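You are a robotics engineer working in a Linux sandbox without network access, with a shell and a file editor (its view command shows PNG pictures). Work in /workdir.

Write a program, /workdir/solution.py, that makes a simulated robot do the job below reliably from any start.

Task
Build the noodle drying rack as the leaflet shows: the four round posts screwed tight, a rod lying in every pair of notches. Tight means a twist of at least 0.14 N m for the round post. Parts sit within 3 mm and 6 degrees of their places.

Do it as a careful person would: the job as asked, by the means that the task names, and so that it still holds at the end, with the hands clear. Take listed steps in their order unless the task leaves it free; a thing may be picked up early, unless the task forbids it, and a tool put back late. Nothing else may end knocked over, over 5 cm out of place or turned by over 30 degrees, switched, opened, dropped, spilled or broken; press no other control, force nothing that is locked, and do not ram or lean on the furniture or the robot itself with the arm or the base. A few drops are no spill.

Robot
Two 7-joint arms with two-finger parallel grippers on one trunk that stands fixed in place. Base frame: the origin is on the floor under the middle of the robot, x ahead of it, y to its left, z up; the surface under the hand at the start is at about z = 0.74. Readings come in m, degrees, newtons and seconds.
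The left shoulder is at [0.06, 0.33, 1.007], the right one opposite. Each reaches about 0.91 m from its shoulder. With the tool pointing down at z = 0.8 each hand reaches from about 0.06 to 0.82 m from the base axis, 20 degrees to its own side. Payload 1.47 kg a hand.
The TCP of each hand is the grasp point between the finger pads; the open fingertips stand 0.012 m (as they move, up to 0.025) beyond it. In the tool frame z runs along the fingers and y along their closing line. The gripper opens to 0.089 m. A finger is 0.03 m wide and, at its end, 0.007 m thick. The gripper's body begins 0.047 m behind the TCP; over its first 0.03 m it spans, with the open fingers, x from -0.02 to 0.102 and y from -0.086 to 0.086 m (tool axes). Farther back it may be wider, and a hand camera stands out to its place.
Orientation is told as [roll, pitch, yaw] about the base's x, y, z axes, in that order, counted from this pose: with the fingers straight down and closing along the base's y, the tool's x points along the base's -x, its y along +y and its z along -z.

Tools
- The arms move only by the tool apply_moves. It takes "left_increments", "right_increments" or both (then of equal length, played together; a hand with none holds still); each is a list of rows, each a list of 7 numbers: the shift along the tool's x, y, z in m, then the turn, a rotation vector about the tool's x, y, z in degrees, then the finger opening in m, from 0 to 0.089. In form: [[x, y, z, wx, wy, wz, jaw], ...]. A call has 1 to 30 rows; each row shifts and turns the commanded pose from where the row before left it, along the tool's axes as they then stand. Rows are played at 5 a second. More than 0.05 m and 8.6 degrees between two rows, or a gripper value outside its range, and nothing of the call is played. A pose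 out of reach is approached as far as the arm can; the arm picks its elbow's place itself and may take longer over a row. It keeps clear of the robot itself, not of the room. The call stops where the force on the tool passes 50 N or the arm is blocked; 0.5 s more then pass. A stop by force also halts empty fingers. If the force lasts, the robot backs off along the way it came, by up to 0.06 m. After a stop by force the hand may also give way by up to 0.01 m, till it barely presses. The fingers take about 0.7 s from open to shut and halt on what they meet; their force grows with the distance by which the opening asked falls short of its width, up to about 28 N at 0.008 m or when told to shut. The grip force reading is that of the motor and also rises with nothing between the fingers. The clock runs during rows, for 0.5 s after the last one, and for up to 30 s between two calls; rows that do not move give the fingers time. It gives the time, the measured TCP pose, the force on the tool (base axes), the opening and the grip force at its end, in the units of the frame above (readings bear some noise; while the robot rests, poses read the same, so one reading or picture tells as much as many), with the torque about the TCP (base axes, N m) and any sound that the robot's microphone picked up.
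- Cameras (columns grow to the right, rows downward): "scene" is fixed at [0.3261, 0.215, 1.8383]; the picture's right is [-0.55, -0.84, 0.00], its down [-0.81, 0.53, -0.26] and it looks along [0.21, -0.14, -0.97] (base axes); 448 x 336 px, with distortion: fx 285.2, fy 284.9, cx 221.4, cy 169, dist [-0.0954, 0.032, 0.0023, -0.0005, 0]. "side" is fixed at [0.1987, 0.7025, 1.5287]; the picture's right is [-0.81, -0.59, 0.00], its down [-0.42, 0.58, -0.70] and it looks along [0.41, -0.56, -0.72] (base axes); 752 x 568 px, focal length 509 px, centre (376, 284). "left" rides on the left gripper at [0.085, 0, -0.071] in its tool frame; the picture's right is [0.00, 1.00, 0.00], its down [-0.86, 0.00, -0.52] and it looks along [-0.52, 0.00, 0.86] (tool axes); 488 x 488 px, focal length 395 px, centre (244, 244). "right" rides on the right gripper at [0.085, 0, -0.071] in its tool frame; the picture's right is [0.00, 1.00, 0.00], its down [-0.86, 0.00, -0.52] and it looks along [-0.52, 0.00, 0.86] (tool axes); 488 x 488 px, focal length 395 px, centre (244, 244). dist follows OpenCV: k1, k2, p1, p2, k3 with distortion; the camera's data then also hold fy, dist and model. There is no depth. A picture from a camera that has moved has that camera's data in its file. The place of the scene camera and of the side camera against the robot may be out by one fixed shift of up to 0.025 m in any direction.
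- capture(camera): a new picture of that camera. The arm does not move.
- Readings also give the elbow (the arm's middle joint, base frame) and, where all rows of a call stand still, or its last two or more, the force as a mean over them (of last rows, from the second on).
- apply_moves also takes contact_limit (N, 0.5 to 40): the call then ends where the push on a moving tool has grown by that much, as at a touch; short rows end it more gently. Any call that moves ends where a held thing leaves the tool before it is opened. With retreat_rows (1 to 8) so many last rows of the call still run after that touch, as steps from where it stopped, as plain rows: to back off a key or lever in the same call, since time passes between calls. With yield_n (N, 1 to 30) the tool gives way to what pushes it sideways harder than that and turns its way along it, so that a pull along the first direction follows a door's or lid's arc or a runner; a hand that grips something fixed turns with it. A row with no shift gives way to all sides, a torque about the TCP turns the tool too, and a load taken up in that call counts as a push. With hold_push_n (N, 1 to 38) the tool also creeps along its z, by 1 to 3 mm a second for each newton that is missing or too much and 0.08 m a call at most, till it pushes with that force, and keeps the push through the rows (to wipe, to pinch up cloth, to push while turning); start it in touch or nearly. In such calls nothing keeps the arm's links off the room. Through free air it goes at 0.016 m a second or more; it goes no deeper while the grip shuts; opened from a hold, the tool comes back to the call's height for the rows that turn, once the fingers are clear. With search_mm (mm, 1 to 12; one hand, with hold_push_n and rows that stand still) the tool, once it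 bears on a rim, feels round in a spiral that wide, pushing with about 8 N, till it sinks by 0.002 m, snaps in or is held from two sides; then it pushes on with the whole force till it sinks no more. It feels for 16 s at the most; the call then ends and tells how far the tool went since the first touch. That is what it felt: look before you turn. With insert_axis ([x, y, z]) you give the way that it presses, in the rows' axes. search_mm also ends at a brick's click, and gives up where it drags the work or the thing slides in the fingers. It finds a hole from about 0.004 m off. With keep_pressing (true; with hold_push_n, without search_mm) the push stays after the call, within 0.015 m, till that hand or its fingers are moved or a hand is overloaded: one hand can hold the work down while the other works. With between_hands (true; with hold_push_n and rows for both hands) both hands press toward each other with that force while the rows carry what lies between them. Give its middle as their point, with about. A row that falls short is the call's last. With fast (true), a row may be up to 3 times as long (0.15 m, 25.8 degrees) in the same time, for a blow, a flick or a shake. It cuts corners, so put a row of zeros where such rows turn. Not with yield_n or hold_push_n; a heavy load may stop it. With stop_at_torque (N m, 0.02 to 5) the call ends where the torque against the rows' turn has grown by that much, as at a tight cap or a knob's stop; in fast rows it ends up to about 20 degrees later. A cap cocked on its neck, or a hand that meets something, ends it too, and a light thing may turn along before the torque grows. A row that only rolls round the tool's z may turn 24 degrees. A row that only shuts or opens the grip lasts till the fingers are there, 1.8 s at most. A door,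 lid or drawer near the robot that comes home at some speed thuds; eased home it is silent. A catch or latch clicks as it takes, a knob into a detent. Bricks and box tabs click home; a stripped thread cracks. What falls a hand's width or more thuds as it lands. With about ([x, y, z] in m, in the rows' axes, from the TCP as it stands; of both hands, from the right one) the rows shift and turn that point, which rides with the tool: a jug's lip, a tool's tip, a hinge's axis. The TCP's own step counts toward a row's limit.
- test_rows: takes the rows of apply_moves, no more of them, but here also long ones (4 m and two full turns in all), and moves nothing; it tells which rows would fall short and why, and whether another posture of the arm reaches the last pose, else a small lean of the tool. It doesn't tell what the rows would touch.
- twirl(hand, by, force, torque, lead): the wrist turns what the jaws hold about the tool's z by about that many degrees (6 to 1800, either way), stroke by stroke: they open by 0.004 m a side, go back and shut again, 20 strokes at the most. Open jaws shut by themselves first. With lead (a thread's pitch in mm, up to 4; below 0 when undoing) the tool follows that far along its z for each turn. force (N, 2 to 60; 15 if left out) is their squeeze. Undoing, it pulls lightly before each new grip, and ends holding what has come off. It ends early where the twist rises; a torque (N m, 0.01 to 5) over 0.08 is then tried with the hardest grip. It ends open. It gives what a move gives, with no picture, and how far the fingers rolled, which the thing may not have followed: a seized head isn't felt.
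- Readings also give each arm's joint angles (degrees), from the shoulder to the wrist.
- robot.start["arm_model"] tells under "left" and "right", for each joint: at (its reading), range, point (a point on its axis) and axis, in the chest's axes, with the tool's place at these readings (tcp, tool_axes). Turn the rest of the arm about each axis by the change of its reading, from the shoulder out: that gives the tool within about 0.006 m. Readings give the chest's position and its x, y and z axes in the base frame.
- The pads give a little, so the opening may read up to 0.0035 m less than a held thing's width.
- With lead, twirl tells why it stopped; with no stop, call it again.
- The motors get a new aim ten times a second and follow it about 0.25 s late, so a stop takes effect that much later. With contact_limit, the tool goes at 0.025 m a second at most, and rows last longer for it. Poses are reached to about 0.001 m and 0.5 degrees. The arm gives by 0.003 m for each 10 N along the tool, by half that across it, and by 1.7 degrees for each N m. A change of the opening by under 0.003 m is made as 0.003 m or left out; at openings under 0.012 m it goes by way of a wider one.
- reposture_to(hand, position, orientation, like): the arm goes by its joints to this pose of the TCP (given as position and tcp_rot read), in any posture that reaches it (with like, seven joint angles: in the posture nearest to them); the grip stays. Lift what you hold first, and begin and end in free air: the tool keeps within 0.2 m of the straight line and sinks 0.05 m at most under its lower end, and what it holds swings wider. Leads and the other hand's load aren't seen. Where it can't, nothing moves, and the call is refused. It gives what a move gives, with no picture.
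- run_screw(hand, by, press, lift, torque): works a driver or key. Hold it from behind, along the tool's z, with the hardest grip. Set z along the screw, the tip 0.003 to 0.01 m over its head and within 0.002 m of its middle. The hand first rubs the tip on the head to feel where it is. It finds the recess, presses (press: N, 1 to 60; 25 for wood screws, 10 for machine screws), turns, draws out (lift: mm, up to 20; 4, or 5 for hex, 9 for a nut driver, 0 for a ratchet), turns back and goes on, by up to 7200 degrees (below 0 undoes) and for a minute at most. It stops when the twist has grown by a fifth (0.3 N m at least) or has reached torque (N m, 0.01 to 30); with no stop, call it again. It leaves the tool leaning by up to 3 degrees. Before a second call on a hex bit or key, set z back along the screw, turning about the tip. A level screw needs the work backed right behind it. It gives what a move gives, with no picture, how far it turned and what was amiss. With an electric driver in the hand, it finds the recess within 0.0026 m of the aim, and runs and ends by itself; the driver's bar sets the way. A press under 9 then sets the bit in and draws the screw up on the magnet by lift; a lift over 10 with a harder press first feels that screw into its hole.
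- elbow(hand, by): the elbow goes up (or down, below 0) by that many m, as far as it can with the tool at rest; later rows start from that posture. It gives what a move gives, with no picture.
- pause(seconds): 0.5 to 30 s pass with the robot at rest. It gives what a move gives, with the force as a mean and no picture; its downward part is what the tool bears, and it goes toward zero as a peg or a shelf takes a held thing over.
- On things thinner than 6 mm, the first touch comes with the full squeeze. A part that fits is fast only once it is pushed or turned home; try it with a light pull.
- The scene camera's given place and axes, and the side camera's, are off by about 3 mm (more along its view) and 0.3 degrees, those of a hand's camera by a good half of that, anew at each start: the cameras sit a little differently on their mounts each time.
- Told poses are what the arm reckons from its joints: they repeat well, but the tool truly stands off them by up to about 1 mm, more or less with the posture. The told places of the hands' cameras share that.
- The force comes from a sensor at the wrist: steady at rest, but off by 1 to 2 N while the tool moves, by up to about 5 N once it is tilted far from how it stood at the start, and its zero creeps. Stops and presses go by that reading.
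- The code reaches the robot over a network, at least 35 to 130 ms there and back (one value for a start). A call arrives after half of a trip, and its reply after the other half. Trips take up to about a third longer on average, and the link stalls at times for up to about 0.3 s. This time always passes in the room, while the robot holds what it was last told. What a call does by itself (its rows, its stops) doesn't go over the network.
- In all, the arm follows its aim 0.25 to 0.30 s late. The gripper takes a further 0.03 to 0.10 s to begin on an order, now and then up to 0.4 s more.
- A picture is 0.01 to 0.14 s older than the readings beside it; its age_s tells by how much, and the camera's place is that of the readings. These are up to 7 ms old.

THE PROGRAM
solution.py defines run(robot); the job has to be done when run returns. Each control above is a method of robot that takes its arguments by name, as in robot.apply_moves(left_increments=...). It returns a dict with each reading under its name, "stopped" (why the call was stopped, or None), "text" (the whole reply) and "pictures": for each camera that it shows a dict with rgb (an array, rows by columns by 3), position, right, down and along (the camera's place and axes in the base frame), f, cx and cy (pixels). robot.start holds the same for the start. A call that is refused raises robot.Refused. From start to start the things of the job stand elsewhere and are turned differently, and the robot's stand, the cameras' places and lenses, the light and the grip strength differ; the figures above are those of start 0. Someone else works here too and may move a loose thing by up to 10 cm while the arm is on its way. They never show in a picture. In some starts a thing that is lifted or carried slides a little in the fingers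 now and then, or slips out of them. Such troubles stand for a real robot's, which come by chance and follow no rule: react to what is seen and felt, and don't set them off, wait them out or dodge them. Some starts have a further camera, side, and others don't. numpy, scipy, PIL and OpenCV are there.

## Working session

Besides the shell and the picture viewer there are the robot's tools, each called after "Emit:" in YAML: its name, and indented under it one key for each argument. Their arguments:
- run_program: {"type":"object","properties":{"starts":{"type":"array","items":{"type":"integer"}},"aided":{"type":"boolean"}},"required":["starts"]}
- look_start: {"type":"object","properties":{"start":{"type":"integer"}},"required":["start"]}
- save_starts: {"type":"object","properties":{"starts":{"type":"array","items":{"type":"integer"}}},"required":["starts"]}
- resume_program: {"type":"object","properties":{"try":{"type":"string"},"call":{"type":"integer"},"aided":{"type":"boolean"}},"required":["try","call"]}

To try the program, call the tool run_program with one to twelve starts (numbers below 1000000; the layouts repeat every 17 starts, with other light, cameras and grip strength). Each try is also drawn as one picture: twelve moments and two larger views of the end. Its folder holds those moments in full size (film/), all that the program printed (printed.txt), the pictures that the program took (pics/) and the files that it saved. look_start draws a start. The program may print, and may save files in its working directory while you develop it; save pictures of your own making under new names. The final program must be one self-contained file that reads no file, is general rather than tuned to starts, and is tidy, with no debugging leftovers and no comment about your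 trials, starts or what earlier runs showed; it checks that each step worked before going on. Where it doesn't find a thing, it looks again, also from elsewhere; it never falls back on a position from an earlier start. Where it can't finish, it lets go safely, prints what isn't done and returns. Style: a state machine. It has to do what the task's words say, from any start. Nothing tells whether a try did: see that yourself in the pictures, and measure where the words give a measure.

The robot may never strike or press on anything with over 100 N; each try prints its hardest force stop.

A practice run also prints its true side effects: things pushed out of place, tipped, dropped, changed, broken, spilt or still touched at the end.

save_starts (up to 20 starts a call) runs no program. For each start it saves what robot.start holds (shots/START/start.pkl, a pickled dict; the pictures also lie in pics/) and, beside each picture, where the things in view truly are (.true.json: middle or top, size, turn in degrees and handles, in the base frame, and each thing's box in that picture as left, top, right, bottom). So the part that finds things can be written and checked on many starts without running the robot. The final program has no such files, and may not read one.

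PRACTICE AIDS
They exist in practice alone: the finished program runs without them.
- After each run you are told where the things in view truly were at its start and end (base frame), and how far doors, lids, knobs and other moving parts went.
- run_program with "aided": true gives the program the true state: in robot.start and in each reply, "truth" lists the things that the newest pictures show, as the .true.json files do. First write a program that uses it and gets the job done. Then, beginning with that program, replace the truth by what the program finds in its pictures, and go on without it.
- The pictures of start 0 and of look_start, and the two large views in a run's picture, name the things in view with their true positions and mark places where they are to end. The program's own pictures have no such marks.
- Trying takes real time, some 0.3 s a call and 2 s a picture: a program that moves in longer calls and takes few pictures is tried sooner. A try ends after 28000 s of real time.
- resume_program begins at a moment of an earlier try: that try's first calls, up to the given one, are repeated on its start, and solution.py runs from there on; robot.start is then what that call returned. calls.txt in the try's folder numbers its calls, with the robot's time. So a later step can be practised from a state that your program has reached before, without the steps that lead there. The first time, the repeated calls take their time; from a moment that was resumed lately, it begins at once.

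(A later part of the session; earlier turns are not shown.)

```bash
cd /workdir; cat src/a_head.py src/d_arm.py
```

```text
"""Builds the noodle drying rack with two arms and their hand cameras.

The job is a state machine (see Builder).  Parts are found and measured by fitting
edge models to the pictures; each one is picked, carried, set in place by feel and
then checked by eye.  Lengths are in metres, angles in degrees, poses are 4 x 4 matrices.
"""
import contextlib
import enum
import functools
import itertools
from collections import namedtuple

import cv2
import numpy as np
from scipy.spatial.transform import Rotation


# ---------------------------------------------------------------- geometry

X, Y, Z = np.eye(3)
FINGERS_DOWN = np.diag([-1.0, 1.0, -1.0])


def turn(axis, degrees=1.0):
    """Rotation matrix about `axis`, by its length times `degrees`."""
    return cv2.Rodrigues(np.radians(np.asarray(axis, float) * degrees))[0]


def pose(position=(0, 0, 0), rotation=None):
    result = np.eye(4)
    result[:3, 3] = position
    if rotation is not None:
        result[:3, :3] = rotation
    return result


def inverse(a):
    return pose(-a[:3, :3].T @ a[:3, 3], a[:3, :3].T)


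def shifted(a, by):
    result = a.copy()
    result[..., :3, 3] += by
    return result


def turned(a, centre, axis, degrees):
    """Pose `a` turned about a line through `centre`."""
    return pose(centre, turn(axis, degrees)) @ shifted(a, -np.asarray(centre))


def carried(a, points):
    """Points given in frame `a`, expressed in that frame's parent."""
    return np.asarray(points, float) @ a[:3, :3].T + a[:3, 3]


def rotation_vector(rotation):
    return Rotation.from_matrix(rotation).as_rotvec(degrees=True)


def length(v):
    return np.linalg.norm(v, axis=-1)


def unit(v):
    return v / np.maximum(length(v), 1e-12)[..., None]


def wrapped(angle, period=360.0):
    return (angle + period / 2) % period - period / 2


def heading(v):
    return np.degrees(np.arctan2(v[..., 1], v[..., 0]))


def toward(angle):
    return np.array([np.cos(np.radians(angle)), np.sin(np.radians(angle)), 0.0])


def angle_between(a, b):
    return np.degrees(np.arccos(np.clip(unit(a) @ unit(b), -1.0, 1.0)))


def likeness(poses, to):
    """How much the axes of the poses are like those of `to`: 3 where they are the same."""
    return np.sum(np.asarray(poses)[..., :3, :3] * to[:3, :3], (-2, -1))


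def nearest(poses, to):
    return np.argmax(likeness(poses, to))


def hand_rotation(yaw, lean=(0.0, 0.0)):
    """Tool axes for fingers turned by `yaw` and leaning by the horizontal vector `lean`."""
    return turn([lean[1], -lean[0], 0.0]) @ turn(Z, yaw) @ FINGERS_DOWN


def yaw_of(tool):
    """The yaw that `hand_rotation` takes, for one tool pose or a stack of them."""
    across, fingers = tool[..., :3, 0], tool[..., :3, 2]
    return heading(-across - (fingers - Z) * across[..., 2:] / (1.0001 - fingers[..., 2:]))


def lean_of(tool):
    """The lean that `hand_rotation` takes, for one tool pose or a stack of them."""
    return unit(tool[..., :2, 2]) * angle_between(tool[..., :3, 2], -Z)[..., None]


# ---------------------------------------------------------------- the arms

SHOULDERS = {"left": np.array([0.06, 0.33, 1.007]), "right": np.array([0.06, -0.33, 1.007])}
CAMERA = np.array([0.085, 0.0, -0.071])
JAW_OPEN = 0.089
MAX_ROWS = 30
TOUCH = 4.0             # newtons
MAX_STRETCH = 0.638
MAX_WRIST_TURN = 125.0
WRIST, FOREARM_RADIUS = 0.247, 0.08        # the wrist lies this far behind the tool point


class Halted(Exception):
    """A move that should have gone through free air did not get there."""


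class OutOfReach(Halted):
    """The arm's joints did not let it get there."""


class Arm:
    """One arm with its camera: moves along straight lines and keeps its latest readings."""

    def __init__(self, robot, name):
        self.robot, self.name = robot, name
        self.reading = robot.start
        self.jaw = min(self.read("width"), JAW_OPEN)
        self.side = 1 if name == "left" else -1
        self.shoulder = SHOULDERS[name]
        self.mount, self.balance = np.eye(4), np.ones(3)
        self.load = None        # the part in the fingers, with its pose in the tool frame
        self.aim = self.pose    # the commanded pose, from which the rows count

    def read(self, key):
        return self.reading[f"{self.name}_{key}"]

    @property
    def pose(self):
        attitude = Rotation.from_euler("xyz", self.read("tcp_rot"), degrees=True).as_matrix()
        return pose(self.read("position"), attitude @ FINGERS_DOWN)

    def twist(self, centre):
        """The torque on the tool about the vertical through `centre`, as the sensor reads it."""
        return self.read("ft_torque")[2] + np.cross(self.pose[:3, 3] - centre, self.read("ft_force"))[2]

    def bearing(self, point):
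        return heading(np.asarray(point) - self.shoulder)

    @staticmethod
    def wrist(tool):
        return tool[..., :3, 3] - WRIST * tool[..., :3, 2]

    def stretch(self, tool):
        """Distance from the shoulder to the wrist's joint when the tool stands at `tool`."""
        reach = self.wrist(tool) - self.shoulder
        ahead = np.sum(reach * tool[..., :3, 2], -1)
        return np.hypot(ahead, length(reach - ahead[..., None] * tool[..., :3, 2]) - 0.076)

    def wrist_turn(self, tool):
        """Roughly how far the last joint is from the middle of its range."""
        return wrapped(yaw_of(tool) - self.bearing(self.wrist(tool)) - 180.0)

    def forearm_gap(self, tool, balls):
        """The smallest gap between the forearm, with the elbow on the low side, and any of the balls."""
        wrist = self.wrist(tool)
        back = self.shoulder + 0.6 * (MAX_STRETCH - self.stretch(tool)) * Z - wrist
        share = np.clip((balls[:, :3] - wrist) @ back / (back @ back), 0.0, 1.0)
        return np.min(length(wrist + share[:, None] * back - balls[:, :3]) - balls[:, 3], initial=1.0) - FOREARM_RADIUS

    def relaxed_joints(self):
        """Roughly the joint angles that give the present pose with the elbow straight up."""
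        joints = np.array(self.read("joint angles"))
        joints[::2] = self.side * np.array([-self.bearing(self.wrist(self.pose)), 0.0, 0.0, self.wrist_turn(self.pose)])
        return joints

    @property
    def winding(self):
        """How far the shoulder's joints have drifted from the relaxed posture."""
        return np.abs(self.relaxed_joints() - self.read("joint angles"))[:3].max()

    def unwind(self):
        with contextlib.suppress(self.robot.Refused):
            self.reading = self.robot.reposture_to(hand=self.name, like=self.relaxed_joints().tolist(),
                                                   position=self.read("position"), orientation=self.read("tcp_rot"))
            self.aim = self.pose

    def effort(self, tool):
        """How awkward a tool pose is; infinite where the arm cannot take it."""
        stretch, wrist, lean = self.stretch(tool), np.abs(self.wrist_turn(tool)), length(lean_of(tool))
        cost = (np.maximum(stretch - 0.59, 0.0) / 0.03) ** 2 + (wrist / 90.0) ** 2 + (lean / 22.0) ** 2 + lean / 40.0
        return np.where((stretch < MAX_STRETCH) & (wrist < MAX_WRIST_TURN) & (lean < 62.0), cost, np.inf)

    def within_reach(self, tool):
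        """The pose, drawn toward the shoulder as far as it takes to reach it."""
        for _ in range(150):
            if self.stretch(tool) < MAX_STRETCH:
                break
            tool = shifted(tool, -0.004 * toward(self.bearing(tool[:3, 3])))
        return tool

    def overhead(self, camera):
        """The tool pose that puts the camera at this point, looking nearly straight down."""
        outward = self.bearing(camera) / 2
        rotation = hand_rotation(180.0 + outward, 28.0 * toward(outward))
        return self.within_reach(pose(camera - rotation @ CAMERA, rotation))

    def path(self, goals, step, sweep):
        """Poses from here through `goals`; the hand turns the way its last joint allows."""
        poses, start = [], self.aim
        wound = self.side * self.read("joint angles")[6]
        wound += wrapped(self.wrist_turn(start) - wound)
        for goal in goals:
            yaw, lean, shift = yaw_of(start), lean_of(start), goal[:3, 3] - start[:3, 3]
            spin, swing = wrapped(yaw_of(goal) - yaw), lean_of(goal) - lean
            if abs(spin) > 10.0 or length(shift) > 0.1:
                spin += 360.0 * round((self.wrist_turn(goal) - wound - spin) / 360.0)
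            count = int(np.ceil(max(length(shift) / step, (abs(spin) + length(swing)) / sweep, 1.0)))
            poses += [pose(start[:3, 3] + share * shift, hand_rotation(yaw + share * spin, lean + share * swing))
                      for share in np.arange(1, count + 1) / count]
            start, wound = goal, wound + spin + wrapped(self.wrist_turn(goal) - wound - spin)
        return poses

    def rows(self, poses):
        """Increments through `poses`, rounded as the robot rounds them, and the pose that they lead to."""
        rows, aim = [], self.aim
        for goal in poses:
            change = inverse(aim) @ goal
            shift, spin = np.round(change[:3, 3], 4), np.round(rotation_vector(change[:3, :3]), 1)
            rows.append([*shift.tolist(), *spin.tolist(), round(float(self.jaw), 4)])
            aim = aim @ pose(shift, turn(spin))
        return rows, aim

    def can_follow(self, goals):
        rows, _ = self.rows(self.path(goals, 0.5, 60.0))
        reply = self.robot.test_rows(**{f"{self.name}_increments": rows[:MAX_ROWS]})
        return f"{self.name} hand would fall short" not in reply

    def play(self, poses, **options):
        """Goes through `poses`, a row each; returns why it was stopped, or None."""
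        for batch in np.array_split(poses, int(np.ceil(len(poses) / MAX_ROWS))):
            rows, aim = self.rows(batch)
            self.reading = self.robot.apply_moves(**{f"{self.name}_increments": rows}, **options)
            error = inverse(aim) @ self.pose
            on_course = length(error[:3, 3]) < 0.003
            cut_short = self.reading["stopped"] or f"{self.name} hand out of reach" in self.reading["text"]
            if cut_short or "hold_push_n" in options or not (on_course or options):
                trust = 1.0
            else:       # the readings scatter about the commanded pose, so they only slowly correct it
                trust = on_course * min(0.25 + 2.0 * length((aim - self.aim)[:3, 3]), 0.8)
            self.aim = aim @ pose(trust * error[:3, 3], turn(rotation_vector(error[:3, :3]), trust))
            if self.reading["stopped"]:
                return self.reading["stopped"]
            if cut_short and (self.distance_to(poses[-1]) > 0.004 or length(rotation_vector(error[:3, :3])) > 3.0):
                raise OutOfReach("the arm fell short")
        return None

    def distance_to(self, tool):
        return length((tool - self.pose)[:3, 3])

    def follow(self, poses):
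        """Goes through `poses` in free air."""
        stopped = self.play(poses)
        if not stopped and 0.004 < self.distance_to(poses[-1]) < 0.03:
            stopped = self.play(self.path(poses[-1:], 0.015, 5.0))
        if stopped or self.distance_to(poses[-1]) > 0.008:
            raise Halted(stopped or "the arm lags behind")

    def move(self, *goals, step=0.02):
        self.follow(self.path(goals, step, 7.5))

    def rise(self, by):
        with contextlib.suppress(OutOfReach):
            self.follow([self.within_reach(tool) for tool in self.path([shifted(self.aim, by * Z)], 0.012, 7.5)])

    def feel_through(self, *goals, force=TOUCH, step=0.004):
        """Goes slowly through `goals` or up to the first touch; tells whether it was stopped."""
        return bool(self.play(self.path(goals, step, 2.0), contact_limit=force))

    def set_jaw(self, opening):
        self.jaw = opening
        self.play([self.aim])

    def snapshot(self):
        """A picture, and the things at the hand that stand in its way."""
        in_hand = [fingers(self.pose, self.read("width"))]
        if self.load:
            in_hand.append(Part(self.load.shape, self.pose @ self.load.pose))
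        return self.robot.capture(camera=self.name)["pictures"][self.name], in_hand

    def view(self, snapshot=None):
        return View(*(snapshot or self.snapshot()), self.name, self.mount, self.balance)
```

```bash
cd /workdir; cat src/e_scene.py; cat dev/slib.py; cat dev/hook.py; cat dev/chk.py
```

```text
# ---------------------------------------------------------------- what is where

STOCK = {RAIL: 4, ROD: 8, ROUND_POST: 4, SQUARE_POST: 4}
SURE_FIT, GOOD_FIT, FAIR_FIT = 0.58, 0.45, 0.35
THREAD, PITCH = 0.0042, 0.001       # a round post slides onto its stud up to THREAD above its seat
TOLERANCE = {SQUARE_POST: 0.0027, ROUND_POST: 0.0021, RAIL: 0.0022, ROD: 0.0018}
MAX_CORRECTIONS = 4


class Slot:
    """A place on the rack; `entry` is how far above it a part first meets what holds it."""

    def __init__(self, step, shape, place, entry, supports=()):
        self.step, self.shape, self.place, self.entry, self.supports = step, shape, place, entry, supports
        self.part, self.tight = None, False
        self.correction = None      # the shift that the part needs although it sits on its supports
        self.attempts, self.corrections = 0, 0

    def fill(self, part):
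        self.part, self.tight, self.correction = part, False, None

    def ask_for(self, correction):
        self.correction = correction if self.corrections < MAX_CORRECTIONS else None

    @property
    def done(self):
        return self.part is not None and self.correction is None and (self.tight or self.shape is not ROUND_POST)

    def __str__(self):
        return f"step {self.step}, {self.shape.name} at {np.round(self.place[:3, 3], 3).tolist()} on the base"


def rack_slots():
    """The places of all parts, by the steps of the leaflet (step 1 is the base itself)."""
    slots, holders = [], [[]] * 4
    for step, shape, level in ((2, SQUARE_POST, 0.0), (5, ROUND_POST, POST + RAIL_BODY)):
        into, onto = (TENON, STUD) if shape is SQUARE_POST else (STUD - RAIL_BODY, PIN)
        posts = [Slot(step, shape, pose((x, y, level)), into, below) for (x, y), below in zip(HOLES, holders)]
        rails = [Slot(step + 1, RAIL, pose((pair[0].place[0, 3], 0.0, level + POST), turn(Z, 90) @ LYING), onto, pair)
                 for pair in (posts[:2], posts[2:])]
        rods = [Slot(step + 2, ROD, pose((0.0, y, level + POST + RAIL_BODY + ROD_RADIUS), LYING), 0.009, rails)
                for y in NOTCHES]
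        slots, holders = slots + posts + rails + rods, [[post] for post in posts]
    return slots


class Ground:
    """Heights of the table, the trays and other things, taken from their colours."""

    def __init__(self, views, base, parts):
        parts = [part for part in parts if lowest(part) > (TABLE + TRAY) / 2]
        colour = Survey(views, parts).colours((TABLE + TRAY) / 2)
        wooden = np.logical_or(*material(colour)).astype(np.uint8)
        edge = int(np.median(np.argmax(cv2.erode(wooden, np.ones((9, 1))), 0))) - 4
        self.edge = Survey.grid[max(edge, 0), 0, 0]
        on_base = outside_base(base.pose, np.dstack([Survey.grid, wooden])) < 0.006
        other = ((wooden == 0) & ~on_base & (Survey.grid[..., 0] > self.edge + 0.004)).astype(np.uint8)
        other = cv2.morphologyEx(other, cv2.MORPH_CLOSE, np.ones((3, 3)))
        bulky = cv2.morphologyEx(other, cv2.MORPH_OPEN, np.ones((21, 21)))
        labels, trays = cv2.connectedComponents(bulky)[1], np.zeros_like(other)
        under_parts = [labels[self.cells(part.middle)] for part in parts]
        for label in {label for label in under_parts if label and under_parts.count(label) > 2}:
            corners = cv2.boxPoints(cv2.minAreaRect(cv2.findNonZero((labels == label).astype(np.uint8))))
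            cv2.fillConvexPoly(trays, np.rint(corners).astype(np.int32), 1)
        elsewhere = 1 - cv2.dilate(trays, np.ones((9, 9)))
        things = cv2.dilate(bulky * elsewhere, np.ones((31, 31))) * other * elsewhere
        things = cv2.morphologyEx(things, cv2.MORPH_CLOSE, np.ones((61, 61)))       # closed over wood-coloured print
        depth = cv2.distanceTransform(things, cv2.DIST_L2, 3) * CELL
        self.heights = np.where(trays, TRAY, TABLE + things * np.minimum(0.02 + 1.5 * depth, 0.2)).astype(np.float32)
        self.room = cv2.distanceTransform((self.heights < TABLE + 0.001).astype(np.uint8), cv2.DIST_L2, 3) * CELL
        self.heights = cv2.dilate(self.heights, np.ones((3, 3)))

    @staticmethod
    def cells(points):
        index = np.rint((np.asarray(points)[..., :2] - Survey.grid[0, 0]) / CELL).astype(int)
        return tuple(np.moveaxis(np.clip(index, 0, np.array(Survey.grid.shape[:2]) - 1), -1, 0))


def rail_roll(rail):
    return angle_between(rail[:3, 0], Z)


def outside_base(base, points):
    """How far points lie outside the outline of the base at pose `base`."""
    return np.max(np.abs(carried(inverse(base), points)[..., :2]) - BASE_HALF, -1)


class Scene:
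    """The base, the parts on it and the loose ones, kept up to date from pictures."""

    def __init__(self):
        self.base, self.ground = Part(BASE, pose(BASE_TOP * Z)), None
        self.slots, self.loose = rack_slots(), []
        self.holders = np.zeros((0, 4))      # cups, pegs and cradles on the trays, as balls
        self.mirages = []                    # matches that a closer look did not bear out
        self.snags = []                      # tool poses at which a move was stopped
        self.shut_in = None                  # the loose part for whose sake rods are taken out of the rack

    def rack(self):
        return [self.base] + [slot.part for slot in self.slots if slot.part]

    def others(self, *parts):
        return [part for part in self.rack() + self.loose if part not in parts]

    def missing(self, shape):
        return STOCK[shape] - sum(part.shape is shape for part in self.others())

    def supplier(self, arms, shape):
        """The arm that has the loose parts of this shape at hand."""
        stock = [part.middle for part in self.loose if part.shape is shape] or [self.base.middle]
        return min(arms, key=lambda arm: length(arm.shoulder - np.mean(stock, 0)))

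    def height(self, points):
        on_base = outside_base(self.base.pose, points) < 0.003
        return np.maximum(self.ground.heights[Ground.cells(points)], BASE_TOP * on_base)

    def forget(self, part):
        self.loose = [other for other in self.loose if other is not part]
        for slot in self.slots:
            if slot.part is part:
                slot.fill(None)

    def obstacles(self, *but):
        parts = [Part(RIM, part.pose) if part is self.base else part for part in self.others(*but)]
        return np.vstack([self.holders] + [part.balls() for part in parts])

    def open_space(self, *but):
        """For every cell of the ground, how far around it is level and bare."""
        heights = self.height(np.dstack([Survey.grid, self.ground.heights])).astype(np.float32)
        bare = (cv2.morphologyEx(heights, cv2.MORPH_GRADIENT, np.ones((3, 3))) < 0.002) & (heights < BASE_TOP + 0.001)
        bare &= Survey.grid[..., 0] > self.ground.edge
        bare[Ground.cells(self.obstacles(*but))] = False
        return cv2.distanceTransform(bare.astype(np.uint8), cv2.DIST_L2, 3) * CELL

    def headroom(self, tool, opening):
        """How far the hand stays above the ground."""
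        corners = carried(tool, hand_corners(opening))
        return np.min(corners[:, 2] - self.height(corners))

    def clearance(self, arm, tool, opening, obstacles, load=None):
        """The smallest gap between the arm, with what it holds, and everything else; the ground may come closer."""
        gap = min(hand_gap(hand_boxes(opening), tool, obstacles), arm.forearm_gap(tool, obstacles),
                  self.headroom(tool, opening) + 0.003)
        return min(gap, self.part_clearance(Part(load.shape, tool @ load.pose), obstacles)) if load else gap

    def part_clearance(self, part, obstacles, sagging=False):
        """The smallest gap around a held part; if `sagging`, also when it slides down and tips in the fingers."""
        balls = part.balls()[::2]
        sag = sagging * (0.014 + 0.5 * length(balls[:, :2] - part.middle[:2]))
        offsets = balls[:, None, :3] - obstacles[:, :3]
        offsets[..., 2] -= np.clip(offsets[..., 2], 0.0, sag[:, None])
        gaps = length(offsets) - balls[:, 3:] - obstacles[:, 3]
        return min(gaps.min(initial=1.0), np.min(balls[:, 2] - balls[:, 3] - sag - self.height(balls[:, :3])))

    def misgiving(self, tools):
        """A cost for tool poses like those at which a move was stopped."""
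        return sum(3.0 * (length((tools - snag)[..., :2, 3]) < 0.02) * (likeness(tools, snag) > 2.95)
                   for snag in self.snags)

    def target(self, slot):
        """Where the slot's part belongs, going by the parts that carry it."""
        place = self.base.pose @ slot.place
        supports = [support.part for support in slot.supports if support.part]
        if not supports:
            return place
        if slot.shape is ROD:
            points = [min(carried(rail.pose, [(RAIL_BODY, 0, notch) for notch in NOTCHES]),
                          key=lambda point: length(point - place[:3, 3])) for rail in supports]
        else:
            points = [carried(post.pose, (0, 0, POST + 0.02)) for post in supports]
        shift = (np.mean(points, 0) - place[:3, 3]) * (1, 1, 0)
        if slot.shape is ROD:
            shift -= place[:3, 2] * (shift @ place[:3, 2])
        if len(points) == 2:
            place = turned(place, place[:3, 3], Z, wrapped(heading(points[1] - points[0]) - heading(place[:3, 2]), 180))
        return shifted(place, shift)

    def offset(self, slot, part):
        return part.middle - Part(slot.shape, self.base.pose @ slot.place).middle

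    def misplacement(self, slot, part):
        """How far the part is from the slot's place; infinite unless it sits on the slot's supports."""
        offset, axis = self.offset(slot, part), (self.base.pose @ slot.place)[:3, 2]
        if slot.shape in STANDING:      # a post cannot sink below its seat
            seated = offset[2] < 0.004 + THREAD * (slot.shape is ROUND_POST)
        else:                           # both ends have to be in line with their notches or pins
            reach, play, rise = (0.125, 0.0055, 0.007) if slot.shape is ROD else (0.085, 0.009, 0.004)
            aside = np.abs(np.array([offset, reach * part.pose[:3, 2]]) @ np.cross(Z, axis)).sum()
            seated = aside < play and abs(offset[2]) < rise and (slot.shape is ROD or rail_roll(part.pose) < 5.0)
        level = abs(wrapped(angle_between(part.pose[:3, 2], axis), 180)) < 5.0
        return length(offset[:2]) if seated and level and length(offset[:2]) < 0.011 else np.inf

    def way_home(self, slot):
        """The level shift that brings the slot's part to its place; a rod can only go lengthwise."""
        way, axis = -self.offset(slot, slot.part) * (1, 1, 0), (self.base.pose @ slot.place)[:3, 2]
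        return axis * (way @ axis) if slot.shape is ROD else way

    def measure(self, part, views, shift, spin):
        """Where a resting part is in a close look, if it is near where it was thought to be; else None."""
        spread, others = [shift, shift, 0.0007, 0.4, 0.4, spin], self.others(part)
        found = fit([part], views, others, pose(part.middle), spread)
        result = Part(part.shape, found.motion @ part.pose)
        if found.score < FAIR_FIT or not has_its_colour(result, found.score, views, others):
            return None
        for step in (-0.034, -0.017, 0.017, 0.034) if part.shape is RAIL else ():      # its teeth repeat
            rival = Part(RAIL, result.pose @ pose(step * Z))
            if fit([rival], views, others, pose(rival.middle), spread).score > found.score + 0.04:
                return None
        return result.pose

    def locate(self, part, views, shift, tilt, least=GOOD_FIT):
        """Fits a part's pose, searching on where the match is a poor one; returns the score, or 0 if not found."""
        roll = 0.0 if part.shape in (ROUND_POST, ROD) else tilt
        vaguest = [0.002, 0.002, 0.0005, 0, 0, 12.0] if part.shape is SQUARE_POST else [0.0005, 0.0005, 0.008, 0, 0, 0]
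        usual, wide = [shift] * 3 + [tilt, tilt, roll], [1.5 * shift] * 3 + [3 * tilt, 3 * tilt, 6 * roll]
        best, views = Fit(np.eye(4), 0.0, 0, None), from_one_camera(part, views)
        for stage, spread in enumerate((usual, vaguest, wide, [0.001] * 3 + [1.0, 1.0, roll])):
            if stage == 0 or stage == 1 and part.shape is ROD or 0.2 < best.score < 0.66:
                trial = Part(part.shape, best.motion @ part.pose)
                found = fit([trial], views, self.others(part), pose(trial.middle, trial.pose[:3, :3]), spread)
                if found.score > best.score and found.seen > 30:
                    best = found._replace(motion=found.motion @ best.motion)
        moved = Part(part.shape, best.motion @ part.pose)
        if best.score < least or lowest(moved) < TABLE - 0.004:
            return 0.0
        if not has_its_colour(moved, best.score, views, self.others(part)):
            return 0.0
        part.pose = moved.pose
        return best.score

    def sight_rack(self, view, focus, within=np.inf):
        """The small motion from where the rack is believed to stand to where the view shows it; None if it does not."""
        found = fit(self.rack(), [view], self.loose, pose(focus), [0.002, 0.002, 0.0005, 0.0, 0.0, 0.5], within)
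        return found.motion if found.score > FAIR_FIT else None

    def refit_foot(self, views):
        """Measures the base with its own posts alone, since the frames above may lean a little."""
        foot = [self.base] + [slot.part for slot in self.slots[:len(HOLES)] if slot.part and self.covered(slot)]
        found = fit(foot, views, self.others(*foot), pose(self.base.middle), [0.001, 0.001, 0.0005, 0.0, 0.0, 0.3])
        for part in foot if found.score > GOOD_FIT else ():
            part.pose = shifted(found.motion, -found.motion[2, 3] * Z) @ part.pose

    def refit_rack(self, views, shift=0.002, spin=0.7):
        """Measures anew where the rack stands, searching the table after a poor match; tells whether it was seen."""
        found = fit(self.rack(), views, self.loose, pose(self.base.middle), [shift, shift, 0.0005, 0.0, 0.0, spin])
        if found.score < GOOD_FIT:
            return self.find_base(views)
        self.move_rack(shifted(found.motion, (BASE_TOP - (found.motion @ self.base.pose)[2, 3]) * Z))
        return True

    def move_rack(self, motion):
        riders = [part for part in self.loose if outside_base(self.base.pose, part.middle) < 0.0]
        for part in self.rack() + riders:
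            part.pose = motion @ part.pose

    def find_base(self, views):
        """Looks all over the table for the base, with what stands on it; tells whether it was seen."""
        def match(guess, shift, spin, one_camera=True):
            guess = guess @ pose(rotation=turn(Z, 180 * (guess[:3, 0] @ self.base.pose[:3, 0] < 0)))
            rack = [Part(part.shape, guess @ inverse(self.base.pose) @ part.pose) for part in self.rack()]
            found = fit(rack, from_one_camera(rack[0], views) if one_camera else views, [], guess,
< truncated lines 263-294 >
...                    matches.append((score, guess))
        return matches

    def doubt(self, part):
        """How much less a match counts where there was a false one before, or along the base's look-alike rim."""
        along_rim = np.median(np.abs(outside_base(self.base.pose, part.balls()[:, :3]))) < 0.016
        return 0.1 * (along_rim + sum(length(part.middle - mirage.middle) < 0.008 for mirage in self.mirages))

    def admit(self, matches, least):
        """Takes the best matches for real parts, as long as some are missing and there is room for them."""
        matches = [(score - self.doubt(part), part) for score, part in matches]
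        for score, part in sorted(matches, key=lambda match: -match[0]):
            vacant = part not in self.loose and all(overlap(part, other) < 0.005 for other in self.others())
            if score > least and self.missing(part.shape) > 0 and vacant:
                self.loose.append(part)

    def take_stock(self, views):
        """Keeps the loose parts that are still in place and looks for the others, in likely places first."""
        matches = [(self.locate(part, views, 0.002, 1.0, FAIR_FIT + 0.04), part) for part in self.loose]
        self.loose = [part for score, part in matches if score and not self.is_astray(part)]
        self.admit(matches, SURE_FIT)
        for slot in filter(self.may_have_caught, self.slots):
            part = Part(slot.shape, self.target(slot))
            if self.locate(part, views, 0.0015, 0.7, GOOD_FIT + 0.05) and np.isfinite(self.misplacement(slot, part)):
                slot.fill(part)
        rails = [slot for slot in self.slots if slot.part and slot.shape is RAIL]
        on_rack = sorted({BASE_TOP + slot.place[2, 3] + 0.022 for slot in rails})
        stages = (([TRAY - 0.001], lambda shape: RESTS[shape][:1], 3),
                  ([TRAY - 0.004, BASE_TOP] + on_rack, RESTS.get, 3),
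                  ([TRAY - 0.003, BASE_TOP], leaning_rests, 1))
        for (floors, rests, tries), shape in itertools.product(stages, STOCK):
            if self.missing(shape) > 0:
                matches += self.find_loose(views, shape, floors, rests(shape), tries)
                self.admit(matches, SURE_FIT)
        for slot, angle in itertools.product(self.slots, range(0, 360, 30)):        # a post may be stuck askew
            if slot.shape in STANDING and self.may_have_caught(slot):
                mouth = shifted(self.target(slot), 0.7 * slot.entry * Z)
                part = Part(slot.shape, turned(mouth, mouth[:3, 3], toward(angle), 15.0))
                if self.locate(part, views, 0.003, 3.0, SURE_FIT) and length((part.pose - mouth)[:3, 3]) < 0.01:
                    self.loose.append(part)
        self.admit(matches, GOOD_FIT)

    def may_have_caught(self, slot):
        """Whether a missing part could have dropped into the slot."""
        supported = all(support.part for support in slot.supports)
        return not slot.part and supported and self.missing(slot.shape) > 0 and not self.occupants(slot)

    def covered(self, slot):
        """Whether other parts of the rack rest on the slot's part or hide it."""
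        return any(slot in other.supports or other.shape is slot.shape is ROD and other.step > slot.step
                   for other in self.slots if other.part)

    def frames_at_rest(self):
        """Whether no frame is due to be shifted and no screwing is under way; either makes the rods creep."""
        return (all(slot.correction is None for slot in self.slots if slot.shape is not ROD)
                and len({slot.done for slot in self.slots if slot.shape is ROUND_POST}) == 1)

    def review(self, views):
        """Measures the topmost parts of the rack and notes which of them are gone, unseated or shifted."""
        self.refit_foot(views)
        for slot in reversed(self.slots):
            if not slot.part or self.covered(slot):
                continue
            part, slot.correction = slot.part, None
            if not self.locate(part, views, 0.0015, 0.7, FAIR_FIT):
                print(f"{slot}: not seen there")
                slot.fill(None)
                continue
            error = self.misplacement(slot, part)
            if np.isinf(error):
                if not slot.tight:
                    print(f"{slot}: not seated")
                    slot.fill(None)
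                    self.loose.append(part)
            elif slot.shape is ROD:     # its height is hard to see, and it follows the frames when they are set right
                part.pose = shifted(self.target(slot), -self.way_home(slot))
                if error > TOLERANCE[ROD] and length(self.way_home(slot)) > 0.001 and self.frames_at_rest():
                    slot.ask_for(self.way_home(slot))
            elif error > TOLERANCE[slot.shape]:
                slot.ask_for(self.way_home(slot))
            elif slot.shape in STANDING:
                unscrewed = slot.shape is ROUND_POST and not slot.tight
                part.pose = shifted(self.base.pose @ slot.place, THREAD * unscrewed * Z)

    def occupants(self, slot):
        """The loose parts that lie where the slot's part belongs, or that it would shut in again."""
        return [part for part in self.loose if overlap(part, Part(slot.shape, self.target(slot))) > -0.002
                or slot.shape is ROD and part is self.shut_in]

    def free_rods(self):
        """The rods in the rack that can be lifted straight out of it."""
        top = max((slot.step for slot in self.slots if slot.part and slot.shape is RAIL), default=0)
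        return [slot.part for slot in self.slots if slot.part and slot.shape is ROD and slot.step > top]

    def is_astray(self, part):
        """Whether the loose part lies off the trays or by the base, where the growing rack may shut it in."""
        return abs(self.height(part.middle) - TRAY) > 0.002 or self.gap_to_base(part) < 0.02

    def gap_to_base(self, part):
        return outside_base(self.base.pose, part.balls()[:, :3]).min()

    def note_holders(self):
        """Remembers the cups, pegs and cradles that the parts rest in at the start."""
        for part in self.loose:
            if part.shape in (SQUARE_POST, ROUND_POST) and part.pose[2, 2] > 0.98:
                radius = 0.013 if part.shape is SQUARE_POST else 0.005
                self.holders = np.vstack([self.holders, [*part.pose[:2, 3], TRAY + 0.004, radius]])
            elif part.shape is ROD and part.pose[2, 3] > TRAY + 0.011:
                cradles = carried(part.pose, [(0, 0, -0.11), (0, 0, 0.11)]) - 0.008 * Z
                self.holders = np.vstack([self.holders, np.column_stack([cradles, (0.011, 0.011)])])

exec(open('/workdir/dev/vlib.py').read())
SH={s.name:s for s in (BASE,SQUARE_POST,ROUND_POST,RAIL,ROD)}
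class FakeRobot: start={'left_width':0.089,'right_width':0.089,'left_tcp_rot':[0,0,0],'right_tcp_rot':[0,0,0],'left_position':[.4,.1,1.1],'right_position':[.4,-.1,1.1]}
arms=[Arm(FakeRobot,'right'),Arm(FakeRobot,'left')]
def saved_scene(name):
    d=load(f'/workdir/dev/sc_{name}.pkl'); sc=Scene(); sc.base=Part(BASE,d['base']); sc.loose=[Part(SH[n],p) for n,p in d['loose']]; sc.holders=d['holders']
    sc.ground=Ground.__new__(Ground); sc.ground.__dict__=d['ground']
    for s,(p,t) in zip(sc.slots,d['slots']):
        if p: s.part=Part(SH[p[0]],p[1]); s.tight=t
    return sc
def scene_of(s):
    b,L,h,g=load('/workdir/dev/scenes.pkl')[s]; sc=Scene(); sc.base=Part(BASE,b); sc.loose=[Part(SH[n],p) for n,p in L]; sc.holders=h
    sc.ground=Ground.__new__(Ground); sc.ground.__dict__=g; return sc
def plot(sc,f='v/a.png',extra=()):
    S=4; h=sc.ground.heights
    im=np.dstack([np.where(h>0.75,60,np.where(h>0.741,150,200))]*3).astype(np.uint8); im=cv2.resize(im,None,fx=2,fy=2,interpolation=cv2.INTER_NEAREST)
    px=lambda p:(int((p[1]+0.76)/0.001),int((p[0]-0.24)/0.001))
    cv2.polylines(im,[np.array([px(carried(sc.base.pose,(x*.15,y*.11,0))) for x,y in ((1,1),(1,-1),(-1,-1),(-1,1))])],True,(0,0,0))
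    cv2.line(im,px((sc.ground.edge,-1)),px((sc.ground.edge,1)),(255,0,0))
    for b in sc.holders: cv2.circle(im,px(b),int(b[3]*1000),(255,255,0),1)
    for p in sc.others(sc.base)+list(extra):
        for b in p.balls(): cv2.circle(im,px(b),int(b[3]*1000),(0,0,255) if p in sc.loose else (0,160,0) if p in extra else (0,90,160),1)
    if os.path.exists(f): os.remove(f)
    cv2.imwrite(f,im[::-1,::-1])
def stock_case(name):
    d=load(f'/workdir/dev/ts_{name}.pkl'); sc=Scene(); sc.base=Part(BASE,d['base']); sc.loose=[Part(SH[n],p) for n,p in d['loose']]; sc.holders=d['holders']
    if d['ground']: sc.ground=Ground.__new__(Ground); sc.ground.__dict__=d['ground']
    for s,(p,t) in zip(sc.slots,d['slots']):
        if p: s.part=Part(SH[p[0]],p[1]); s.tight=t
    return sc,[View({**p,'rgb':cv2.imdecode(p['rgb'],1)},[fingers(t,w)],c,m,b) for p,t,w,c,m,b in d['views']]


# ==== DEV HOOK
import pickle, time, traceback, sys
np.set_printoptions(precision=4, suppress=True, linewidth=200)
LOG = []
class Recorder:
    def __init__(s, robot):
        s.r = robot; s.start = robot.start; s.Refused = robot.Refused; s.calls = []; s.t = 0.0; s.truth = robot.start.get('truth')
        s.first = s.pack(robot.start); s.n = 0
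    def pack(s, reply):
        out = {k: v for k, v in reply.items() if k not in ('pictures',)}
        out['pictures'] = {c: {**{k: v for k, v in p.items() if k != 'rgb'}, 'png': cv2.imencode('.png', p['rgb'])[1]} for c, p in (reply.get('pictures') or {}).items()}
        return out
    def __getattr__(s, name):
        def call(**kw):
            s.n += 1
            try:
                reply = getattr(s.r, name)(**kw)
            except s.r.Refused as e:
                s.calls.append((name, kw, str(e))); log('REFUSED', name, e); raise
            s.calls.append((name, kw, s.pack(reply))); s.t = reply.get('time_s', s.t)
            if reply.get('truth'): s.truth = reply['truth']
            if name == 'apply_moves':
                h = 'left' if 'left_increments' in kw else 'right'
                extra = [l for l in reply['text'].split('\n') if not l.startswith(('left', 'right', 'chest', 'time_s', 'stopped', 'truth')) and l.strip()]
                opts = {k: v for k, v in kw.items() if 'increments' not in k}
                log('   ', h[0], len(kw[h + '_increments']), 'p', reply[h + '_position'], reply[h + '_tcp_rot'], 'F', reply[h + '_ft_force'], 'T', reply[h + '_ft_torque'], 'w', reply[h + '_width'], 'j', np.round(reply[h + '_joint angles'])[[0, 2, 6]].astype(int), opts or '', (reply['stopped'] or '')[:90], str(extra)[:300] if extra else '')
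            elif name == 'test_rows' and any('short' in k for k in reply): log('    test_rows', reply['text'][:200])
            elif name == 'reposture_to': log('    reposture', kw['hand'], reply[kw['hand'] + '_position'], reply[kw['hand'] + '_tcp_rot'], reply[kw['hand'] + '_joint angles'], reply['stopped'] or '')
            elif name == 'capture': log('    capture', kw['camera'])
            return reply
        return call
REC = None
def log(*a):
    LOG.append('%4d %7.1f ' % (REC.n, REC.t) + ' '.join(str(x) for x in a))
_print = print
def print(*a):
    log('PRINT', *a); _print('%.0f' % REC.t, *a)
_fit = fit
VERBOSE = [True]
def fit(parts, views, others, frame, spread, *a, **k):
    f = _fit(parts, views, others, frame, spread, *a, **k)
    if VERBOSE[0]:
        c = frame[:3, 3]
        log('      fit', parts[0].shape.name, len(parts), 'views', len(views), 'score %.2f' % f.score, f.seen, 'at', c, 'd', np.round((carried(f.motion, c) - c) * 1000, 1), np.round(rotation_vector(f.motion[:3, :3]), 1))
    return f
_find_loose = Scene.find_loose
def find_loose(self, views, shape, floors, rests, tries):
    VERBOSE[0] = False; t = time.process_time()
    r = _find_loose(self, views, shape, floors, rests, tries)
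    log('      searched', shape.name, floors, '%.0fs' % (time.process_time() - t), sorted([round(s, 2) for s, _ in r], reverse=True)[:12])
    VERBOSE[0] = True
    return r
_admit = Scene.admit
def admit(self, matches, least):
    n = len(self.loose); _admit(self, matches, least)
    for p in self.loose[n:]:
        log('      found', p.shape.name, p.middle, 'axis', p.pose[:3, 2], 'x', p.pose[:3, 0], '%.2f' % [s for s, q in matches if q is p][0])
Scene.admit = admit
Scene.find_loose = find_loose
def _wrap(name):
    f = getattr(Builder, name)
    def g(self, *a):
        log(name.upper(), self.arm.name, self.slot or '')
        if name == 'approach':
            p = self.plan; log('    plan', p.arm.name, p.part.middle, 'cost %.1f' % p.cost, 'lean', lean_of(p.part.pose @ inverse(p.grip)), lean_of(p.goal @ inverse(p.grip)), 'grip', p.grip[:3, 3], self.purpose.name)
        if STOP(self, name): raise KeyboardInterrupt
        try:
            r = f(self, *a)
        except (Halted, REC.Refused):
            raise
        except Exception:
            _print(traceback.format_exc()[-1200:]); log(traceback.format_exc()); raise
        if name == 'final_twist': log('    twist %.3f' % r); TW.append(round(float(r), 2))
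        return r
    setattr(Builder, name, g)
TW = []
def STOP(self, name): return False
for _n in [s.name.lower() for s in State if s is not State.DONE] + ['final_twist', 'set_aside']: _wrap(_n)
BUILDER = None
def run(robot, dump=True):
    global REC, BUILDER
    REC = Recorder(robot); t = time.time(); c = time.process_time()
    BUILDER = b = Builder(REC)
    try:
        b.run()
    except KeyboardInterrupt:
        pass
    except Exception:
        _print(traceback.format_exc()[-1500:]); log(traceback.format_exc())
    finally:
        _print('sim %.0fs real %.0fs cpu %.0fs calls %d surveys %d halts %d shifts %d twists %s' % (REC.t, time.time() - t, time.process_time() - c, REC.n, b.surveys, b.halts, b.shifts, TW))
        if dump:
            open('log.txt', 'w').write('\n'.join(LOG) + '\n')
            pickle.dump((REC.first, REC.calls), open('calls.pkl', 'wb'))
"""chk.py < compact truth: name | base x y yaw | posts x y ... | rails x y z ... | rods x y z ...  (mm)"""
import sys,numpy as np
for line in sys.stdin:
    if not line.strip(): continue
    n,b,p,r,d=line.split('|'); f=lambda s,k:np.array(s.split(),float).reshape(-1,k)
    b=f(b,3)[0]; p=f(p,2); r=f(r,3); d=f(d,3)
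    best=None
    for yaw in b[2]+np.linspace(-.5,.5,21):
        a=np.radians(yaw); R=np.array([[np.cos(a),np.sin(a)],[-np.sin(a),np.cos(a)]])
        q=(p-b[:2])@R.T; e=q-np.sign(q)*(125,85); c=np.clip(e.mean(0)*0.7,-.5,.5); s=((e-c)**2).sum()
        if best is None or s<best[0]: best=(s,R,c,e-c)
    _,R,c,e=best
    q=(r[:,:2]-b[:2])@R.T-c; er=q-np.sign(q)*(125,0)
    q=(d[:,:2]-b[:2])@R.T-c; N=np.array([-51,-17,17,51]); ed=q-np.c_[0*q[:,0],N[np.abs(q[:,1:]-N).argmin(1)]]
    L=lambda e:np.linalg.norm(e,axis=1)
    print(n,'posts %.1f rails %.1f'%(L(e).max(),L(er).max()),'frames x %.1f'%er[:,0].mean(),'rods',' '.join('%s(%.1f,%.1f)%s'%('U' if z>900 else 'L',x,y,'!' if np.hypot(x,y)>2.5 else '') for (x,y),z in zip(ed,d[:,2])))
```

```bash
cd /workdir; (time python3 dev/s7.py 70 3) > v/s7a.txt 2>&1 & (python3 dev/s7.py 0 0) > v/s7b.txt 2>&1; wait; cat v/s7a.txt v/s7b.txt
```

```text
 0 yaw  81 in [16. 20.] post 2.8/30/603 rail 3.8/30/616 rod 1.2/8/602          
 1 yaw -15 in [ 7. 11.] post 4.5/38/613 rail 7.3/46/623 rod 1.7/22/600         | 1 yaw -29 in [ 6. 14.] post 3.8/30/623 rail 3.5/30/611 rod 1.6/22/598
 2 yaw  15 in [ 8. 13.] post 4.1/38/603 rail inf/0/766 rod 4.0/33/609          | 2 yaw -13 in [2. 5.] post 2.7/30/600 rail 4.0/30/618 rod 1.0/15/595
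 3 yaw  89 in [14. 15.] post 2.0/22/610 rail 1.4/15/608 rod 1.3/15/595         
 4 yaw  11 in [ 8. 11.] post 2.8/30/602 rail 6.7/38/633 rod 0.2/0/549          | 1 yaw  -3 in [10. 11.] post 2.0/22/610 rail 2.9/22/617 rod 0.1/0/579
 5 yaw  85 in [11. 13.] post 1.1/15/605 rail 0.7/8/601 rod 1.2/15/588          
 6 yaw -85 in [15. 17.] post 4.9/38/620 rail 4.5/38/604 rod 1.1/8/605          
 7 yaw  89 in [17. 18.] post inf/0/847 rail inf/0/797 rod 1.7/15/605           | 1 yaw 103 in [ 7. 13.] post 4.0/38/600 rail 2.9/30/597 rod 0.8/8/588
 8 yaw -80 in [16. 20.] post 7.9/46/637 rail 5.7/38/628 rod 1.5/17/597         | 1 yaw -80 in [10. 14.] post 4.5/38/613 rail 3.4/30/612 rod 1.2/15/570
 9 yaw  -1 in [9. 9.] post 4.9/38/620 rail inf/0/761 rod 1.9/21/606            | 1 yaw -15 in [2. 6.] post 2.9/30/607 rail 4.1/30/620 rod 0.9/15/591
10 yaw  88 in [16. 17.] post inf/0/836 rail 7.5/46/629 rod 4.3/26/626          | 1 yaw 102 in [ 5. 10.] post 3.2/30/612 rail 1.9/22/602 rod 1.1/15/592
11 yaw -74 in [ 7. 14.] post 4.1/38/604 rail 2.4/22/616 rod 1.3/17/587         
12 yaw  84 in [13. 16.] post 3.7/30/621 rail 3.2/30/606 rod 2.3/21/604         
13 yaw  89 in [13. 14.] post 2.6/30/587 rail 2.6/22/614 rod 0.5/0/571          
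14 yaw  99 in [15. 19.] post 7.9/46/636 rail 5.0/38/618 rod 3.4/26/616         | 1 yaw  99 in [ 8. 12.] post 4.1/38/601 rail 2.8/30/594 rod 1.4/17/592
15 yaw  90 in [15. 15.] post 3.9/30/625 rail 2.9/30/597 rod 2.1/21/601         
16 yaw  17 in [ 8. 13.] post 4.0/38/599 rail inf/0/764 rod 4.4/33/616          | 2 yaw -11 in [2. 5.] post 2.6/30/594 rail 4.2/30/620 rod 1.2/15/605

real	0m58.876s
user	0m56.787s
sys	0m0.249s
 0 yaw  81 in [16. 20.] post 2.8/30/603 rail 3.8/30/616 rod 1.2/8/602          | 1 yaw  95 in [5. 7.] post 0.6/8/605 rail 0.4/0/600 rod 0.3/0/527
 1 yaw -15 in [ 7. 11.] post 4.5/38/613 rail 7.3/46/623 rod 1.7/22/600         | 1 yaw  -8 in [2. 4.] post 2.7/30/601 rail 4.8/30/628 rod 1.0/15/591
 2 yaw  15 in [ 8. 13.] post 4.1/38/603 rail inf/0/766 rod 4.0/33/609          | 1 yaw   1 in [1. 1.] post 1.6/22/596 rail 5.1/30/629 rod 1.5/17/605
 3 yaw  89 in [14. 15.] post 2.0/22/610 rail 1.4/15/608 rod 1.3/15/595         
 4 yaw  11 in [ 8. 11.] post 2.8/30/602 rail 6.7/38/633 rod 0.2/0/549          | 1 yaw  -3 in [1. 2.] post 0.9/15/595 rail 0.8/8/600 rod 0.2/0/505
 5 yaw  85 in [11. 13.] post 1.1/15/605 rail 0.7/8/601 rod 1.2/15/588          
 6 yaw -85 in [15. 17.] post 4.9/38/620 rail 4.5/38/604 rod 1.1/8/605          | 1 yaw -78 in [2. 7.] post 1.7/22/600 rail 1.2/15/600 rod 0.3/0/524
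 7 yaw  89 in [17. 18.] post inf/0/847 rail inf/0/797 rod 1.7/15/605           | 1 yaw  96 in [5. 7.] post 3.0/30/608 rail 2.8/22/620 rod 0.4/0/580
 8 yaw -80 in [16. 20.] post 7.9/46/637 rail 5.7/38/628 rod 1.5/17/597         | 1 yaw -80 in [4. 8.] post 3.0/30/608 rail 2.4/22/613 rod 0.4/0/578
 9 yaw  -1 in [9. 9.] post 4.9/38/620 rail inf/0/761 rod 1.9/21/606            | 1 yaw -15 in [2. 6.] post 2.9/30/607 rail 4.1/30/620 rod 0.9/15/591
10 yaw  88 in [16. 17.] post inf/0/836 rail 7.5/46/629 rod 4.3/26/626          | 1 yaw  95 in [3. 5.] post 2.7/30/601 rail 2.1/22/605 rod 1.0/8/605
11 yaw -74 in [ 7. 14.] post 4.1/38/604 rail 2.4/22/616 rod 1.3/17/587         | 1 yaw -88 in [1. 2.] post 1.8/22/604 rail 1.3/15/604 rod 0.8/8/595
12 yaw  84 in [13. 16.] post 3.7/30/621 rail 3.2/30/606 rod 2.3/21/604         | 1 yaw  98 in [2. 6.] post 0.8/15/591 rail 0.5/8/579 rod 0.6/0/606
13 yaw  89 in [13. 14.] post 2.6/30/587 rail 2.6/22/614 rod 0.5/0/571          
14 yaw  99 in [15. 19.] post 7.9/46/636 rail 5.0/38/618 rod 3.4/26/616         | 1 yaw  92 in [4. 5.] post 2.8/30/602 rail 2.3/22/610 rod 1.2/15/573
15 yaw  90 in [15. 15.] post 3.9/30/625 rail 2.9/30/597 rod 2.1/21/601         | 1 yaw  97 in [3. 6.] post 0.8/15/589 rail 0.5/0/607 rod 0.7/8/596
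16 yaw  17 in [ 8. 13.] post 4.0/38/599 rail inf/0/764 rod 4.4/33/616          | 1 yaw   3 in [2. 2.] post 1.8/22/606 rail 6.8/38/633 rod 1.6/17/609
```

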